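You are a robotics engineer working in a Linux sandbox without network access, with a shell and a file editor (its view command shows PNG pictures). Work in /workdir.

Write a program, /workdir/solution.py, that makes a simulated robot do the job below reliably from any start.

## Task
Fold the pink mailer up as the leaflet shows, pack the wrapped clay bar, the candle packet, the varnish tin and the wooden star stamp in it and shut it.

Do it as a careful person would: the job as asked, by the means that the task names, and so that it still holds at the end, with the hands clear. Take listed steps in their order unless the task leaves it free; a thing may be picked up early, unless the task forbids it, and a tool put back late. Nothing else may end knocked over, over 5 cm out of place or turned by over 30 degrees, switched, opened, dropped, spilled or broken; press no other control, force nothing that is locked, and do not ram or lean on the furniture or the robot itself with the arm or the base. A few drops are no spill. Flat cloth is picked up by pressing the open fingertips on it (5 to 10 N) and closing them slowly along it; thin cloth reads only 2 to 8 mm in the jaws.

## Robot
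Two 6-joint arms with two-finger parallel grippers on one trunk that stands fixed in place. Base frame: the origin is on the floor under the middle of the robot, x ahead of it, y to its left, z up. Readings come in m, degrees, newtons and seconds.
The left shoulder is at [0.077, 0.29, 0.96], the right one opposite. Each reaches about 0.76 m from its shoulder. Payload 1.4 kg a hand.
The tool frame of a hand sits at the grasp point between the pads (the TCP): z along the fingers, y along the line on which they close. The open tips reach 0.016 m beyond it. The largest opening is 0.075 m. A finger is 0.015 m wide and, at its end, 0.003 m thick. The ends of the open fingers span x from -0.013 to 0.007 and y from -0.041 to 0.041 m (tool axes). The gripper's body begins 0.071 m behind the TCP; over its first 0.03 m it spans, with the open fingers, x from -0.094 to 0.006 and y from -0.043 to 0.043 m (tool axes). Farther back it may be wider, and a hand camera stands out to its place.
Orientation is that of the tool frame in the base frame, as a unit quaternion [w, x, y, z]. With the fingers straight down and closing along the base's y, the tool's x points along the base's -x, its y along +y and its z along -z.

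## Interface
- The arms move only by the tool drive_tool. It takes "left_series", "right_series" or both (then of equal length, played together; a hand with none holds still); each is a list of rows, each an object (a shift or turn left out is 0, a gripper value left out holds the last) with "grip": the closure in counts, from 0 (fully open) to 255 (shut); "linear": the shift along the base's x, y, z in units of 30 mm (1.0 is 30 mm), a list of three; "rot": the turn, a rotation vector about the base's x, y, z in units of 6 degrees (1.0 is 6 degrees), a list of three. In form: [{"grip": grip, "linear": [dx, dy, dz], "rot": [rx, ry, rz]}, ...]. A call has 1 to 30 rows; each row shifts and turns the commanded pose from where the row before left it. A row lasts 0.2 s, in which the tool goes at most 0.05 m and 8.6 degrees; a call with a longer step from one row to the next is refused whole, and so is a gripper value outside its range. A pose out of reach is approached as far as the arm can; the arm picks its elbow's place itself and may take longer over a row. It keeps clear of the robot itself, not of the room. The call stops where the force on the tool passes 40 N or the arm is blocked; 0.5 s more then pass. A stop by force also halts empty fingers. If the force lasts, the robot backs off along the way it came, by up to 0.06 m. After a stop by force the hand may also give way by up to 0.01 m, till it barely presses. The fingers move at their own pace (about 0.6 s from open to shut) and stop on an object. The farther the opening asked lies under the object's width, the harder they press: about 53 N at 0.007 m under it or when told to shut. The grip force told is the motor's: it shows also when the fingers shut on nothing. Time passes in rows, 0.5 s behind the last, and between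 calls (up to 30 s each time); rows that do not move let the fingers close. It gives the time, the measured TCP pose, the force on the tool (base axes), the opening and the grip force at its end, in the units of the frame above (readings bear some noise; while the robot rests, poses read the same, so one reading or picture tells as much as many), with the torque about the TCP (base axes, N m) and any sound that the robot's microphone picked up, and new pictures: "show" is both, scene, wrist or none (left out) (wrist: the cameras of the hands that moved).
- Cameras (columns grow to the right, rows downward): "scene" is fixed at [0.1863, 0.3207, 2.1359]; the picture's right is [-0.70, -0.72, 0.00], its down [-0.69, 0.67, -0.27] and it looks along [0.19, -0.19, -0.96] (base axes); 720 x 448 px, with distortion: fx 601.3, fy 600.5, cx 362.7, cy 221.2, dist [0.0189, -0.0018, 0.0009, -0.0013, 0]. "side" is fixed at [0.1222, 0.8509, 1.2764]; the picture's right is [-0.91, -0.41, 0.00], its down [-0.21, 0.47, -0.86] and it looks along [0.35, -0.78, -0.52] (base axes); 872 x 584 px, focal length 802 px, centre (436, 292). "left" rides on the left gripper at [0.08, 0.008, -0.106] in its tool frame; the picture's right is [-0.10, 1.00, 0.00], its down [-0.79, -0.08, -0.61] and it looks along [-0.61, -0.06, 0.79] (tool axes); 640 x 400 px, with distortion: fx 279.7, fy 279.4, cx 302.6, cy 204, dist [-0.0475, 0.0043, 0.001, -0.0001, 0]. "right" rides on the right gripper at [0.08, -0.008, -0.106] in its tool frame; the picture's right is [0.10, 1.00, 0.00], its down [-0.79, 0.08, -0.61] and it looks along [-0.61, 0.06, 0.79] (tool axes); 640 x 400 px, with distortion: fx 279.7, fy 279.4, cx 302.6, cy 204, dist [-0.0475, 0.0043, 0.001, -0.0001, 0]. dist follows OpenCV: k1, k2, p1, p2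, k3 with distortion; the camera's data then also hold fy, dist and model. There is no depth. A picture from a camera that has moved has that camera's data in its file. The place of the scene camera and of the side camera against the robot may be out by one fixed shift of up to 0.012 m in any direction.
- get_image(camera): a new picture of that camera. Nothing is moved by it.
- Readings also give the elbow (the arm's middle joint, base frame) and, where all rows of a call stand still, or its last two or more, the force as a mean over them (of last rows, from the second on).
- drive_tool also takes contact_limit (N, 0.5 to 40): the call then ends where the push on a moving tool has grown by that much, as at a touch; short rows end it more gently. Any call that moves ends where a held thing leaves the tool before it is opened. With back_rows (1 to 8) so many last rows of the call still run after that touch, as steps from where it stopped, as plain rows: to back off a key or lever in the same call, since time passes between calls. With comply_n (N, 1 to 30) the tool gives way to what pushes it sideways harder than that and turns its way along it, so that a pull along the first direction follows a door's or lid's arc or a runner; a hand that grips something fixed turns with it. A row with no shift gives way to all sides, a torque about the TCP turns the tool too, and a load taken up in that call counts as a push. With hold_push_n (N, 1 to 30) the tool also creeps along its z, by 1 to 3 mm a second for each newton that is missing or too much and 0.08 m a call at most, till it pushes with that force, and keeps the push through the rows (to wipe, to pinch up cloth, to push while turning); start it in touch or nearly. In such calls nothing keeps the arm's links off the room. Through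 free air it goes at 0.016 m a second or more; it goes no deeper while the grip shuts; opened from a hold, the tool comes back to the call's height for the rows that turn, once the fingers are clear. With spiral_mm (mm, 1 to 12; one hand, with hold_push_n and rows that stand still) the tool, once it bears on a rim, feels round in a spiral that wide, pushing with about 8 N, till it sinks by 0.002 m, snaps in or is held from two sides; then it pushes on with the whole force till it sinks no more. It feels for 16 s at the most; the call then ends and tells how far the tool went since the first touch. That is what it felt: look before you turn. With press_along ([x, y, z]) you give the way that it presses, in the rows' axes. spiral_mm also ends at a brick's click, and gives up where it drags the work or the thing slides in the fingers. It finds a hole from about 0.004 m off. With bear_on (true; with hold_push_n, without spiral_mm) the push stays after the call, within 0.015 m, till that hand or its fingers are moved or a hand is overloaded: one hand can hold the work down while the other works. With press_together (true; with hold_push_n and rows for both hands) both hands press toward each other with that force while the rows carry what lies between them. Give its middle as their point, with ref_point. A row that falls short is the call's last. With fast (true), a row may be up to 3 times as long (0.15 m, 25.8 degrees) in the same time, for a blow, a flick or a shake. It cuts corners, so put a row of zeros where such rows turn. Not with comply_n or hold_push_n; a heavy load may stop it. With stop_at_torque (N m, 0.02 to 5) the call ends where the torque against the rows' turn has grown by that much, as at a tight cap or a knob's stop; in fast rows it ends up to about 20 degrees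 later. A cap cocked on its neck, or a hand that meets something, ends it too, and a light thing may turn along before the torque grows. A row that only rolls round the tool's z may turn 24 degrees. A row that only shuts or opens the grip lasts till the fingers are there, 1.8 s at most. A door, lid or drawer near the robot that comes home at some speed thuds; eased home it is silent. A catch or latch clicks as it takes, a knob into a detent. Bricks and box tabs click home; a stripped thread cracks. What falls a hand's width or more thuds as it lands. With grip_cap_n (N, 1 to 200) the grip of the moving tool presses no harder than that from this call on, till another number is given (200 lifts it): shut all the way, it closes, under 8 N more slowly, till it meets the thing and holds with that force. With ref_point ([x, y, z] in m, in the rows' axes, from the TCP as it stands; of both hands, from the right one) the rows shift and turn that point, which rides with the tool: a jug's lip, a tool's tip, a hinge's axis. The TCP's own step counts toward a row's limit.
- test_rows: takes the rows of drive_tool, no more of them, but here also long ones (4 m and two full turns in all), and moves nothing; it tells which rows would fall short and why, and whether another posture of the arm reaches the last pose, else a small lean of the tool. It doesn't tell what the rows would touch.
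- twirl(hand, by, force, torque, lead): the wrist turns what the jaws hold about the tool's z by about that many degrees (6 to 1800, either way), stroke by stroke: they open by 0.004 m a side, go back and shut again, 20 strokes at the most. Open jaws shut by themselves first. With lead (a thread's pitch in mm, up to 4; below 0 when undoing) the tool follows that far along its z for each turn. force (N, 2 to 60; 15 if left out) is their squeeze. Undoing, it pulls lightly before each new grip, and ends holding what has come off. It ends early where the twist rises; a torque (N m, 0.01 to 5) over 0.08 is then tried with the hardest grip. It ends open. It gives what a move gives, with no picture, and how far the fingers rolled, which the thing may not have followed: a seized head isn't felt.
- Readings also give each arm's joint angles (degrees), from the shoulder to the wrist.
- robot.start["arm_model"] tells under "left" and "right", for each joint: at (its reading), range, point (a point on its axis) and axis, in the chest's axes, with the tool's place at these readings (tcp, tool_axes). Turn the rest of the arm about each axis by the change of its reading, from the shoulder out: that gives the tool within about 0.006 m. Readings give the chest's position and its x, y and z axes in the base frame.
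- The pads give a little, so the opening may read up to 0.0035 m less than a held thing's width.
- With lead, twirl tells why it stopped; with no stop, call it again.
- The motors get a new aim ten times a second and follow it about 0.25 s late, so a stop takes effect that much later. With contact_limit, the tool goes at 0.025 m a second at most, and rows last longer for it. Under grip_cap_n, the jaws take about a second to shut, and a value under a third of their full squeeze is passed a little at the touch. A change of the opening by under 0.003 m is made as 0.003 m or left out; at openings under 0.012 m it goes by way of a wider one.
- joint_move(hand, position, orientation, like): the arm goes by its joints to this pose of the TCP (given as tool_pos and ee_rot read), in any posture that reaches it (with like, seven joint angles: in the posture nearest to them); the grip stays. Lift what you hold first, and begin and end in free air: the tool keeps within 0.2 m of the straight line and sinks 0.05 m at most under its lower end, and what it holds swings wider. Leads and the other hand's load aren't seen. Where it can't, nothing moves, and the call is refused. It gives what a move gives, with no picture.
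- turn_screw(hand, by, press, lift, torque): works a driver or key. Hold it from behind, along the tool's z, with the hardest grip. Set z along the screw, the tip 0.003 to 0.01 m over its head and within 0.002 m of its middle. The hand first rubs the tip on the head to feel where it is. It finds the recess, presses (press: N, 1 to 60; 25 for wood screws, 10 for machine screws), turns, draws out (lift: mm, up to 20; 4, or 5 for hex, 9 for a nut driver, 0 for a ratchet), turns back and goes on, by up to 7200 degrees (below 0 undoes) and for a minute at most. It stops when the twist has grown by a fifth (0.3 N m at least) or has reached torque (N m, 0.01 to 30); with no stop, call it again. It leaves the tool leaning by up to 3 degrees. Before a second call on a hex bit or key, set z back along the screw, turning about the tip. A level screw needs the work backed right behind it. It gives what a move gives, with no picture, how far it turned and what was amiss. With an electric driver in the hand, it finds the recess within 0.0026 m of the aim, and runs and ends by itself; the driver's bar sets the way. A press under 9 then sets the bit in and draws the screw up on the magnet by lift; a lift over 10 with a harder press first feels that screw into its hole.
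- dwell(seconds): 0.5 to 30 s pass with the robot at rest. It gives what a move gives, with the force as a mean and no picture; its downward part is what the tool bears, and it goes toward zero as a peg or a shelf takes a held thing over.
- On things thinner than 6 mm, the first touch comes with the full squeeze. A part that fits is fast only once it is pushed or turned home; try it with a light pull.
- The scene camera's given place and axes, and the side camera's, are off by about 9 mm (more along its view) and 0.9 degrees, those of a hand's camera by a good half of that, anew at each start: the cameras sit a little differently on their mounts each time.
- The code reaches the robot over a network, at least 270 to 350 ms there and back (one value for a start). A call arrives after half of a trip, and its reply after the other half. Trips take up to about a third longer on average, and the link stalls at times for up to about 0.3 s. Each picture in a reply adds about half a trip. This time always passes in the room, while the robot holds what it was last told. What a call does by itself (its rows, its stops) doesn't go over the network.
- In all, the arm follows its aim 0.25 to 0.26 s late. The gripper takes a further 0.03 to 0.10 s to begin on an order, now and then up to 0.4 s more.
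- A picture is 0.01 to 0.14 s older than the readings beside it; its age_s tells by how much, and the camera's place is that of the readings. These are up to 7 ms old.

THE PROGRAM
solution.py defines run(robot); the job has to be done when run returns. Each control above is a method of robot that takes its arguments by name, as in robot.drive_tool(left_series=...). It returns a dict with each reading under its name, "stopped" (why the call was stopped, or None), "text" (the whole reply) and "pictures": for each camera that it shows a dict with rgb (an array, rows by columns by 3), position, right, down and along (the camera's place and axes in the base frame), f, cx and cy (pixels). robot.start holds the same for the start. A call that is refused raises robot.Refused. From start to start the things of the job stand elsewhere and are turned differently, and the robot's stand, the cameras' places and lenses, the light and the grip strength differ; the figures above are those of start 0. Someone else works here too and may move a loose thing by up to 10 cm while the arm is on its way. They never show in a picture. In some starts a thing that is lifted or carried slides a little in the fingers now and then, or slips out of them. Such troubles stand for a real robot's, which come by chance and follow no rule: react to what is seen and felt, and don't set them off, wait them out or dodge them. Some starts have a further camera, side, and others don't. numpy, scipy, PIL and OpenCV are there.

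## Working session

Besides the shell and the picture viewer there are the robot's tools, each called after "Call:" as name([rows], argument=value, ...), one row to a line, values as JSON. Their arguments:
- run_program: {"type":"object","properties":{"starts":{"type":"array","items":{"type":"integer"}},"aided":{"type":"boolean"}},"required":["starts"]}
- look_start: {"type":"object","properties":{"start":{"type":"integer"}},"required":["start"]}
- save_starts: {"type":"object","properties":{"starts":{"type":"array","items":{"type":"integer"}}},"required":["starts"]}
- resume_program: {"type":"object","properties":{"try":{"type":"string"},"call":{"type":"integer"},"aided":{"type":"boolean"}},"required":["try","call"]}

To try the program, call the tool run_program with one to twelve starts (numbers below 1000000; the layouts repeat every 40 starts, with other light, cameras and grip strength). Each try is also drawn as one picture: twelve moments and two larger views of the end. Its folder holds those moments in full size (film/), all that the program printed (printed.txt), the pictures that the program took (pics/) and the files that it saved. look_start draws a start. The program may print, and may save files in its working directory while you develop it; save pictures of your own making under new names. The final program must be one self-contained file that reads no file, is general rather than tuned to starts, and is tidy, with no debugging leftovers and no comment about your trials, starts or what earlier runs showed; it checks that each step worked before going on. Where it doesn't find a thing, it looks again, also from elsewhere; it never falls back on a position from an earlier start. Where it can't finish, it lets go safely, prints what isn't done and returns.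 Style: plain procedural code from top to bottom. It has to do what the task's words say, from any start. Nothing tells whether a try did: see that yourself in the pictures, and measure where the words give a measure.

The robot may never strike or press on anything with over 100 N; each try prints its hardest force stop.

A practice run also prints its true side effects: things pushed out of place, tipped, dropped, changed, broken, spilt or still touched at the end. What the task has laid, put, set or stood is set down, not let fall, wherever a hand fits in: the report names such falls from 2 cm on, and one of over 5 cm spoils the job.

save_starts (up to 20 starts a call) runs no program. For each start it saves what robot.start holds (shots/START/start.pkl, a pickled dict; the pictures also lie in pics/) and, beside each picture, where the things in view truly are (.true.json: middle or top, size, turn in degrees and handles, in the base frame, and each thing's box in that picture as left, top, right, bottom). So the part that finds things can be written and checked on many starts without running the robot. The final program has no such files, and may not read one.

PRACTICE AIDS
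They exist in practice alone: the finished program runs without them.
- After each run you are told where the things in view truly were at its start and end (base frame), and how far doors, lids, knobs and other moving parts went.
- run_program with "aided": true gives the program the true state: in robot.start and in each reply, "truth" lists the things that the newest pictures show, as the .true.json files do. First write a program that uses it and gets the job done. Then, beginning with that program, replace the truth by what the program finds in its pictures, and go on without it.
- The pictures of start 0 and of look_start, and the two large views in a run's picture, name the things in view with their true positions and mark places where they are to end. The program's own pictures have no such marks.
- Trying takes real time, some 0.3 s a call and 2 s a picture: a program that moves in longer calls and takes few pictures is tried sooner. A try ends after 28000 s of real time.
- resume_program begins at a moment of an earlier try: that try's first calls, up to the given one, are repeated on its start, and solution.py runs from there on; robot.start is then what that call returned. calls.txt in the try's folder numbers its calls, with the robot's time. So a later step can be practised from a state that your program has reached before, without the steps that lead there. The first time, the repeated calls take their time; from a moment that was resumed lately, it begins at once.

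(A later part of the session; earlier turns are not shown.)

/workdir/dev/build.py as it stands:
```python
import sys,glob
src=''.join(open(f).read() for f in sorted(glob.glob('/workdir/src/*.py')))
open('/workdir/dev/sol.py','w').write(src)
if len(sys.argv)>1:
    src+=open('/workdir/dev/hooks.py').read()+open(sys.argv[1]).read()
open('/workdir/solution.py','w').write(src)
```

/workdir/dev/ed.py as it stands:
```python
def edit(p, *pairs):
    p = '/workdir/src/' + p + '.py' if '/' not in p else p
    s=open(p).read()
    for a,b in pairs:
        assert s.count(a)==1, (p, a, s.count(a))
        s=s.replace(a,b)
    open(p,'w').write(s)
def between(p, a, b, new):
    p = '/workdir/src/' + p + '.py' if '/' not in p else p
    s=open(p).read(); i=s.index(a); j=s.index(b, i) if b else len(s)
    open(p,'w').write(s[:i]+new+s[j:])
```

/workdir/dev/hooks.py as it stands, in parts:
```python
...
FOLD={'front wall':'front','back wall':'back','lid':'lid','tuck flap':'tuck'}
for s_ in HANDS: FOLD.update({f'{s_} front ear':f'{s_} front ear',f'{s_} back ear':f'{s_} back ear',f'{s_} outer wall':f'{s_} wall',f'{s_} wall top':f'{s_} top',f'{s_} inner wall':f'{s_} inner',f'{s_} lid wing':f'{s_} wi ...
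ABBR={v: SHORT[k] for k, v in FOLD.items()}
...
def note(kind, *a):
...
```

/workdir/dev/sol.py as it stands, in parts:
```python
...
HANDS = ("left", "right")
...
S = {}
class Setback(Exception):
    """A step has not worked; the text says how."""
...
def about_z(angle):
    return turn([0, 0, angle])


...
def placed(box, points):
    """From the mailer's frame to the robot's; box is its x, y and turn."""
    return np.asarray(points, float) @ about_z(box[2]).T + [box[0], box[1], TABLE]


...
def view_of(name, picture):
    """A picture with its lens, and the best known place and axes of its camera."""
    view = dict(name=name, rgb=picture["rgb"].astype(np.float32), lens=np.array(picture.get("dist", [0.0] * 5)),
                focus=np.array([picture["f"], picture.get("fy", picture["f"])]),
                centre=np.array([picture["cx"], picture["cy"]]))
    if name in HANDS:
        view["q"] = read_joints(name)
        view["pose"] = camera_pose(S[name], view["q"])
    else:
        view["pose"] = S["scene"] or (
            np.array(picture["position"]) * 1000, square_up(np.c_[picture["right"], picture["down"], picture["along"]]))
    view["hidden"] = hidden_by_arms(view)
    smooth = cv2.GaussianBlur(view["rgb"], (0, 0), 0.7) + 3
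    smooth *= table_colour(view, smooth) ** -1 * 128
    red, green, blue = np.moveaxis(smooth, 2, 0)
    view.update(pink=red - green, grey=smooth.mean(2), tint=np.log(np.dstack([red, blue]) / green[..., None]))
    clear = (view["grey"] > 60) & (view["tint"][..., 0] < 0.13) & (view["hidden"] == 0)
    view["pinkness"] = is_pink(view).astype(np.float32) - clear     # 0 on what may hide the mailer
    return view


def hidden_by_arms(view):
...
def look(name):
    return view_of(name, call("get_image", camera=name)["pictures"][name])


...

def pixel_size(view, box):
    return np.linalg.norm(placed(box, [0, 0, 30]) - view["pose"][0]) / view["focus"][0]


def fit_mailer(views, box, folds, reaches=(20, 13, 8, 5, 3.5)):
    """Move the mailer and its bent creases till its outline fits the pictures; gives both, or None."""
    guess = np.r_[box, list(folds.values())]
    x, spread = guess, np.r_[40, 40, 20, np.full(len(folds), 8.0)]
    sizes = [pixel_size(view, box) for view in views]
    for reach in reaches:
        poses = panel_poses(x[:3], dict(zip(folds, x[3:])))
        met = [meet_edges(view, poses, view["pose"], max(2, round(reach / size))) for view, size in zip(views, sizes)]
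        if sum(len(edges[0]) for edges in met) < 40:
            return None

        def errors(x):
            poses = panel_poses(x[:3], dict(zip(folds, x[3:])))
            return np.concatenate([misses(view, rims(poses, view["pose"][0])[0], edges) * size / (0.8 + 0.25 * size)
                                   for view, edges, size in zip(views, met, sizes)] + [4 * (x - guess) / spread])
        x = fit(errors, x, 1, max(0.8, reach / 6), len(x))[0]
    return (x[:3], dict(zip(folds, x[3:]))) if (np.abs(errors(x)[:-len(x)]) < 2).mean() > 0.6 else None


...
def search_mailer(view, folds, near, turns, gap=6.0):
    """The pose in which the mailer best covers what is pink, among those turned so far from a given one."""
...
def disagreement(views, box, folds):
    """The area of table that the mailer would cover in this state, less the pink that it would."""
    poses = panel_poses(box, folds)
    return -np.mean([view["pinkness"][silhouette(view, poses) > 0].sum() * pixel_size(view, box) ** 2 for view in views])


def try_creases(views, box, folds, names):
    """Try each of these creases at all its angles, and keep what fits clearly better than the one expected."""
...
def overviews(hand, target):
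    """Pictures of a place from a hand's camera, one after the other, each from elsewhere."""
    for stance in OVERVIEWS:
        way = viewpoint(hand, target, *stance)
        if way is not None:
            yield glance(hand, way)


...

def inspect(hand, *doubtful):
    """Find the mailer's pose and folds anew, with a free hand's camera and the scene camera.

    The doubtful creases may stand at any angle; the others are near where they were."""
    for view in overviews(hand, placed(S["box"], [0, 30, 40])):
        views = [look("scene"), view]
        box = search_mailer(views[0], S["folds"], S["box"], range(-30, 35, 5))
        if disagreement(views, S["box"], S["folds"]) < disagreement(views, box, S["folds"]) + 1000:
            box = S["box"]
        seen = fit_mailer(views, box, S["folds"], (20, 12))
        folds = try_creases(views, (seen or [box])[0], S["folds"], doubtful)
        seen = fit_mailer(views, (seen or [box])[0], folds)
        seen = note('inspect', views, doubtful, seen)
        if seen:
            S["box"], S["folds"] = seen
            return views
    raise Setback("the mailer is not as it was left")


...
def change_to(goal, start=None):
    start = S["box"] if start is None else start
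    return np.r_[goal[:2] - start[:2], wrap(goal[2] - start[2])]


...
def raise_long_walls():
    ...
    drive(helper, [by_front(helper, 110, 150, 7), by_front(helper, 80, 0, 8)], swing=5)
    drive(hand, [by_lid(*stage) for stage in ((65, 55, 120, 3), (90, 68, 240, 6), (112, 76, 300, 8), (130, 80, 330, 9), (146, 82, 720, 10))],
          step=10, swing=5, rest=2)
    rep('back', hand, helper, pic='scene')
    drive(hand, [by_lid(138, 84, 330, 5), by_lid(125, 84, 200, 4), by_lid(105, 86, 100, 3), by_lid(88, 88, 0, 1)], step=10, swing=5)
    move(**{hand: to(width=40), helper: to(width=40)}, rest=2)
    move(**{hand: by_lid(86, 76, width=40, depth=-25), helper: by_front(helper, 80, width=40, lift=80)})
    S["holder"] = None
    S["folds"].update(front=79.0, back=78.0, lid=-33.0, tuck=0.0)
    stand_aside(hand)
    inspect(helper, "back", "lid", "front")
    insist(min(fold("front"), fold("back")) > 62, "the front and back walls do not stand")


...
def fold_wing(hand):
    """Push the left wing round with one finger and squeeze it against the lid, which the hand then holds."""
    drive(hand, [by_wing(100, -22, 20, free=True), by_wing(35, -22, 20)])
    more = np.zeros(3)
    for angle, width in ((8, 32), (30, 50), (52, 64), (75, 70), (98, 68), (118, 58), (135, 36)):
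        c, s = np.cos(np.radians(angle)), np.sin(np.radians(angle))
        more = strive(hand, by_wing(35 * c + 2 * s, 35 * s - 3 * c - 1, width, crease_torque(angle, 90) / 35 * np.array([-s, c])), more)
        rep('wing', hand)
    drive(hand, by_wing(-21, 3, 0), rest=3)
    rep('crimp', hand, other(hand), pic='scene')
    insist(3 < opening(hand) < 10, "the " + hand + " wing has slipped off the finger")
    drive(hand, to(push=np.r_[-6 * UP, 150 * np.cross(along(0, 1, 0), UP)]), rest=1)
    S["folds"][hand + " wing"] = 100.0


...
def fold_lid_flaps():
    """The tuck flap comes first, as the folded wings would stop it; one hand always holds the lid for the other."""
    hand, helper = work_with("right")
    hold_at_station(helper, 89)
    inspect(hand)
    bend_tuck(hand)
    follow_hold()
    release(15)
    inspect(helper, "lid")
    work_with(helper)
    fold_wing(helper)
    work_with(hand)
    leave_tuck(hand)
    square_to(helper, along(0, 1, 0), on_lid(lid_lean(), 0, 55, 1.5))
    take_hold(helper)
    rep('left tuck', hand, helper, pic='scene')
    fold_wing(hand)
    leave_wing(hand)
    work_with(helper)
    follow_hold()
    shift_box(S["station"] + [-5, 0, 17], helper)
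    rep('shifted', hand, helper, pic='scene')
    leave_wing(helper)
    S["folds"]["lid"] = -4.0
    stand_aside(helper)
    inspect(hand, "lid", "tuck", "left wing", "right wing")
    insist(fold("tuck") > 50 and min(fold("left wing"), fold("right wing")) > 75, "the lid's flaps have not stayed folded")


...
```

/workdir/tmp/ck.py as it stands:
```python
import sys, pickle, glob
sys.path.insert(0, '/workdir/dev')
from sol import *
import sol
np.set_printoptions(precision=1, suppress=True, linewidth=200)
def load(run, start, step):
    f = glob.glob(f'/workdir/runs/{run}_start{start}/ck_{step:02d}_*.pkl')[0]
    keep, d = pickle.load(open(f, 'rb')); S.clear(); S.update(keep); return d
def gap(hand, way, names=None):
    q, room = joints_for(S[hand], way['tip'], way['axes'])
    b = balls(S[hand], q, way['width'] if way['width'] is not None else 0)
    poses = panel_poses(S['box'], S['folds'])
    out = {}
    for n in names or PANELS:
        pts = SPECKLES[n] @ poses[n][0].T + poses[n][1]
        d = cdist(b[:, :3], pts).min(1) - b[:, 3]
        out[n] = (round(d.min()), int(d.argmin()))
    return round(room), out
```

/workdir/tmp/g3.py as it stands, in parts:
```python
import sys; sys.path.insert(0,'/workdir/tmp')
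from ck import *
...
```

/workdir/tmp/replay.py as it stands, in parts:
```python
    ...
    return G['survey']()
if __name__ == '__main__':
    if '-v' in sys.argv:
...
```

```bash
cd /workdir && export OMP_NUM_THREADS=1 && python3 - <<'EOF'
import sys; sys.path.insert(0,'dev')
from ed import *
edit('b_see', ('''def fit_mailer(views, box, folds, reaches=(20, 13, 8, 5, 3.5)):
    """Move the mailer and its bent creases till its outline fits the pictures; gives both, or None."""
    guess = np.r_[box, list(folds.values())]
    x, spread = guess, np.r_[40, 40, 20, np.full(len(folds), 8.0)]
''', '''def fit_mailer(views, box, folds, reaches=(20, 13, 8, 5, 3.5), doubtful=()):
    """Move the mailer and its bent creases till its outline fits the pictures; gives both, or None."""
    guess = np.r_[box, list(folds.values())]
    x, spread = guess, np.r_[40, 40, 20, [SLACK.get(name, 3.0) * (2 if name in doubtful else 1) for name in folds]]
'''),
('''def pixel_size(''', '''SLACK = {"lid": 4.0, "tuck": 5.0, "left wall": 4.0, "right wall": 4.0}      # how far a crease may be from where it is thought to be


def pixel_size('''),
('''    view["hidden"] = hidden_by_arms(view)
    smooth =''', '''    view["hidden"] = hidden_by_arms(view)
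    return with_colours(view)


def with_colours(view):
    smooth ='''))
between('c_survey', 'def inspect(', None, '''def recognise(views, doubtful, turns):
    """The mailer's pose and folds by these pictures, the scene camera's first; or None."""
    box, folds = search_mailer(views[0], S["folds"], S["box"], turns), S["folds"]
    if disagreement(views, S["box"], folds) < disagreement(views, box, folds) + 1000:
        box = S["box"]
    for _ in range(2 if len(doubtful) > 5 else 1):
        box = (fit_mailer(views, box, folds, (20, 12), doubtful) or [box])[0]
        folds = try_creases(views, box, folds, doubtful)
    return fit_mailer(views, box, folds, doubtful=doubtful)


def inspect(hand, *doubtful):
    """Find the mailer's pose anew with a free hand's camera and the scene camera, and the angles of the doubtful creases."""
    turns = range(-30, 35, 5)
    for view in overviews(hand, placed(S["box"], [0, 30, 40])):
        views = [look("scene"), view]
        seen = recognise(views, doubtful, turns)
        seen = note('inspect', views, doubtful, seen)
        if seen:
            S["box"] = seen[0]
            S["folds"].update({name: seen[1][name] for name in doubtful})
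            return views
        turns = range(-180, 180, 6)
    raise Setback("the mailer is not as it was left")
''')
edit('d_fold', ('front=79.0, back=78.0, lid=-33.0, tuck=0.0', 'front=78.0, back=70.0, lid=-26.0, tuck=0.0'))
EOF
python3 dev/build.py; cat > tmp/v1.py <<'EOF'
import sys, os; sys.path.insert(0,'/workdir/tmp')
from ck import *
import time
AB={'front':'F','back':'B','lid':'LID','tuck':'TK'}
for s_ in HANDS: AB.update({f'{s_} front ear':s_[0].upper()+'FE',f'{s_} back ear':s_[0].upper()+'BE',f'{s_} wall':s_[0].upper()+'O',f'{s_} top':s_[0].upper()+'T',f'{s_} inner':s_[0].upper()+'I',f'{s_} wing':s_[0].upper()+'W'})
def unpack(v):
    v = dict(v, rgb=cv2.imdecode(v['png'], 1)[:, :, ::-1].astype(np.float32), hidden=cv2.imdecode(v['hid'], 0))
    return with_colours(v)
def dumps(pattern, steps):
    for f in sorted(glob.glob(f'/workdir/runs/{pattern}/v_*_inspect.pkl')):
        d = pickle.load(open(f, 'rb'))
        if d['step'] in steps: d['name'] = f.split('/')[-2][4:] + ' ' + f.split('_')[-2]; yield d
def show(d, seen, names=None):
    if not seen: print(d['name'], d['step'], 'NONE'); return
    e = change_to(seen[0], d['truth'][0]); e[:2] = e[:2] @ about_z(seen[0][2])[:2, :2]
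    print(d['name'], d['step'], e, ' '.join(f"{AB[n]}={seen[1][n]:.0f}/{d['truth'][1].get(n, np.nan):.0f}" for n in names or d['doubtful'] if n in seen[1]))
if __name__ == '__main__':
    for d in dumps('083_*', [6]):
        if set(d['doubtful']) != {'back', 'lid', 'front'}: continue
        S.update(box=d['box'], folds=dict(front=78.0, back=70.0, lid=-26.0, tuck=0.0))
        show(d, recognise([unpack(v) for v in d['views']], d['doubtful'], range(-30, 35, 5)))
    for d in dumps('083_*', [16, 17]):
        f = dict(d['folds']); f.update({n: 90.0 for n in f if n not in ('lid', 'tuck', 'left wing', 'right wing')})
        S.update(box=d['box'], folds=f)
        show(d, recognise([unpack(v) for v in d['views']], d['doubtful'], range(-30, 35, 5)), ['lid', 'tuck', 'left wing', 'right wing'])
EOF
time python3 tmp/v1.py
```

```text
start10 010 6 [ 0.8 -1.5  0.4] B=67/71 LID=-23/-26 F=74/78
start11 011 6 [-0.2  4.6  0.2] B=76/71 LID=-30/-25 F=73/77
start14 012 6 [-0.5 -0.4 -0.2] B=69/71 LID=-24/-26 F=71/78
start15 008 6 [-0.3  6.1  0.8] B=76/70 LID=-32/-24 F=73/78
start2 010 6 [-0.4 -0.5 -0. ] B=69/71 LID=-24/-25 F=74/77
start32 008 6 [ 0.7 10.1  0.7] B=81/70 LID=-36/-25 F=69/78
start4 010 6 [-0.4  0.8 -0. ] B=70/71 LID=-26/-25 F=79/78
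start6 012 6 [-0.2 -1.4  0.1] B=70/71 LID=-24/-25 F=74/76
start7 013 6 [-1.1  4.1 -0.5] B=76/71 LID=-33/-26 F=68/72
start8 009 6 [0.2 0.  0.1] B=69/71 LID=-25/-26 F=73/77
start10 028 16 [3.2 1.  0.2] LID=-34/nan TK=9/nan
start10 029 16 [ 0.9 -0.6 -0.3] LID=5/3 TK=68/69
start10 030 16 [-0.1 -0.9  0.2] LID=-2/-4 TK=57/57 LW=105/104 RW=100/100
start10 031 17 [-1.9 -0.6 -0.9] LID=0/-6 TK=71/70 LW=105/103 RW=98/nan
start10 032 17 [-2.7 -0.6 -0.3] LID=2/-6 TK=68/70 LW=106/103 RW=96/nan
start10 033 17 [-2.6 -1.1  0.4] LID=3/-6 TK=69/70 LW=107/103 RW=95/nan
start11 031 16 [ 1.6  0.7 -0.6] LID=-32/nan TK=3/nan
start11 032 16 [-0.8 -0.3 -0.5] LID=6/4 TK=68/67
start11 033 16 [ 1.4 -0.2 -0.2] LID=3/-2 TK=68/54 LW=104/104 RW=100/100
start11 034 17 [ 4.2  0.5 -0.6] LID=88/92 TK=92/88 LW=101/nan RW=100/100
start6 030 16 [3.8 1.4 0. ] LID=-30/nan TK=2/nan
start6 031 16 [-0.7 -0.1 -0.6] LID=6/4 TK=68/68
start6 032 16 [ 1.1 -0.5  0.5] LID=-1/-4 TK=67/66 LW=106/104 RW=100/100
start6 033 17 [ 1.3  0.7 -0.4] LID=92/92 TK=92/88 LW=106/nan RW=100/100
start7 036 16 [ 3.2  0.9 -0.8] LID=-32/nan TK=0/nan
start7 037 16 [-1.5  0.9 -0.8] LID=3/3 TK=69/69
start7 038 16 [ 3.4 -0.7 -0.3] LID=-8/-6 TK=74/63 LW=97/104 RW=100/100
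start7 039 17 [ 4.2 -1.  -0.9] LID=91/92 TK=92/88 LW=98/nan RW=100/100
real	0m25.420s
user	0m24.931s
sys	0m0.348s
```

```bash
cd /workdir && wc -l src/* dev/*.py && cat dev/e3.py
```

```text
   380 src/a_core.py
   212 src/a_shape.py
   305 src/b_see.py
   104 src/b_things.py
   136 src/c_survey.py
   165 src/c_things.py
   537 src/d_fold.py
   181 src/e_lid.py
   107 src/f_run.py
     6 dev/build.py
   126 dev/dry.py
    53 dev/dry_old.py
    13 dev/e1.py
     9 dev/e2.py
     1 dev/e3.py
    19 dev/e4.py
    30 dev/e_pack.py
    11 dev/ed.py
   148 dev/hooks.py
    86 dev/hooks_old.py
   139 dev/lib.py
    14 dev/mosaic.py
    11 dev/off.py
     7 dev/scan.py
    17 dev/shots.py
  2127 dev/sol.py
    13 dev/t1.py
     5 dev/t10.py
    24 dev/t11.py
    16 dev/t12.py
    10 dev/t13.py
    16 dev/t14.py
    11 dev/t15.py
     9 dev/t2.py
    36 dev/t3.py
    23 dev/t4.py
    11 dev/t5.py
    22 dev/t6.py
     8 dev/t7.py
     9 dev/t8.py
    14 dev/t9.py
    74 dev/vis.py
  5245 total
OPT.update(lean=True, tries=4, cams='scene', only='')
```

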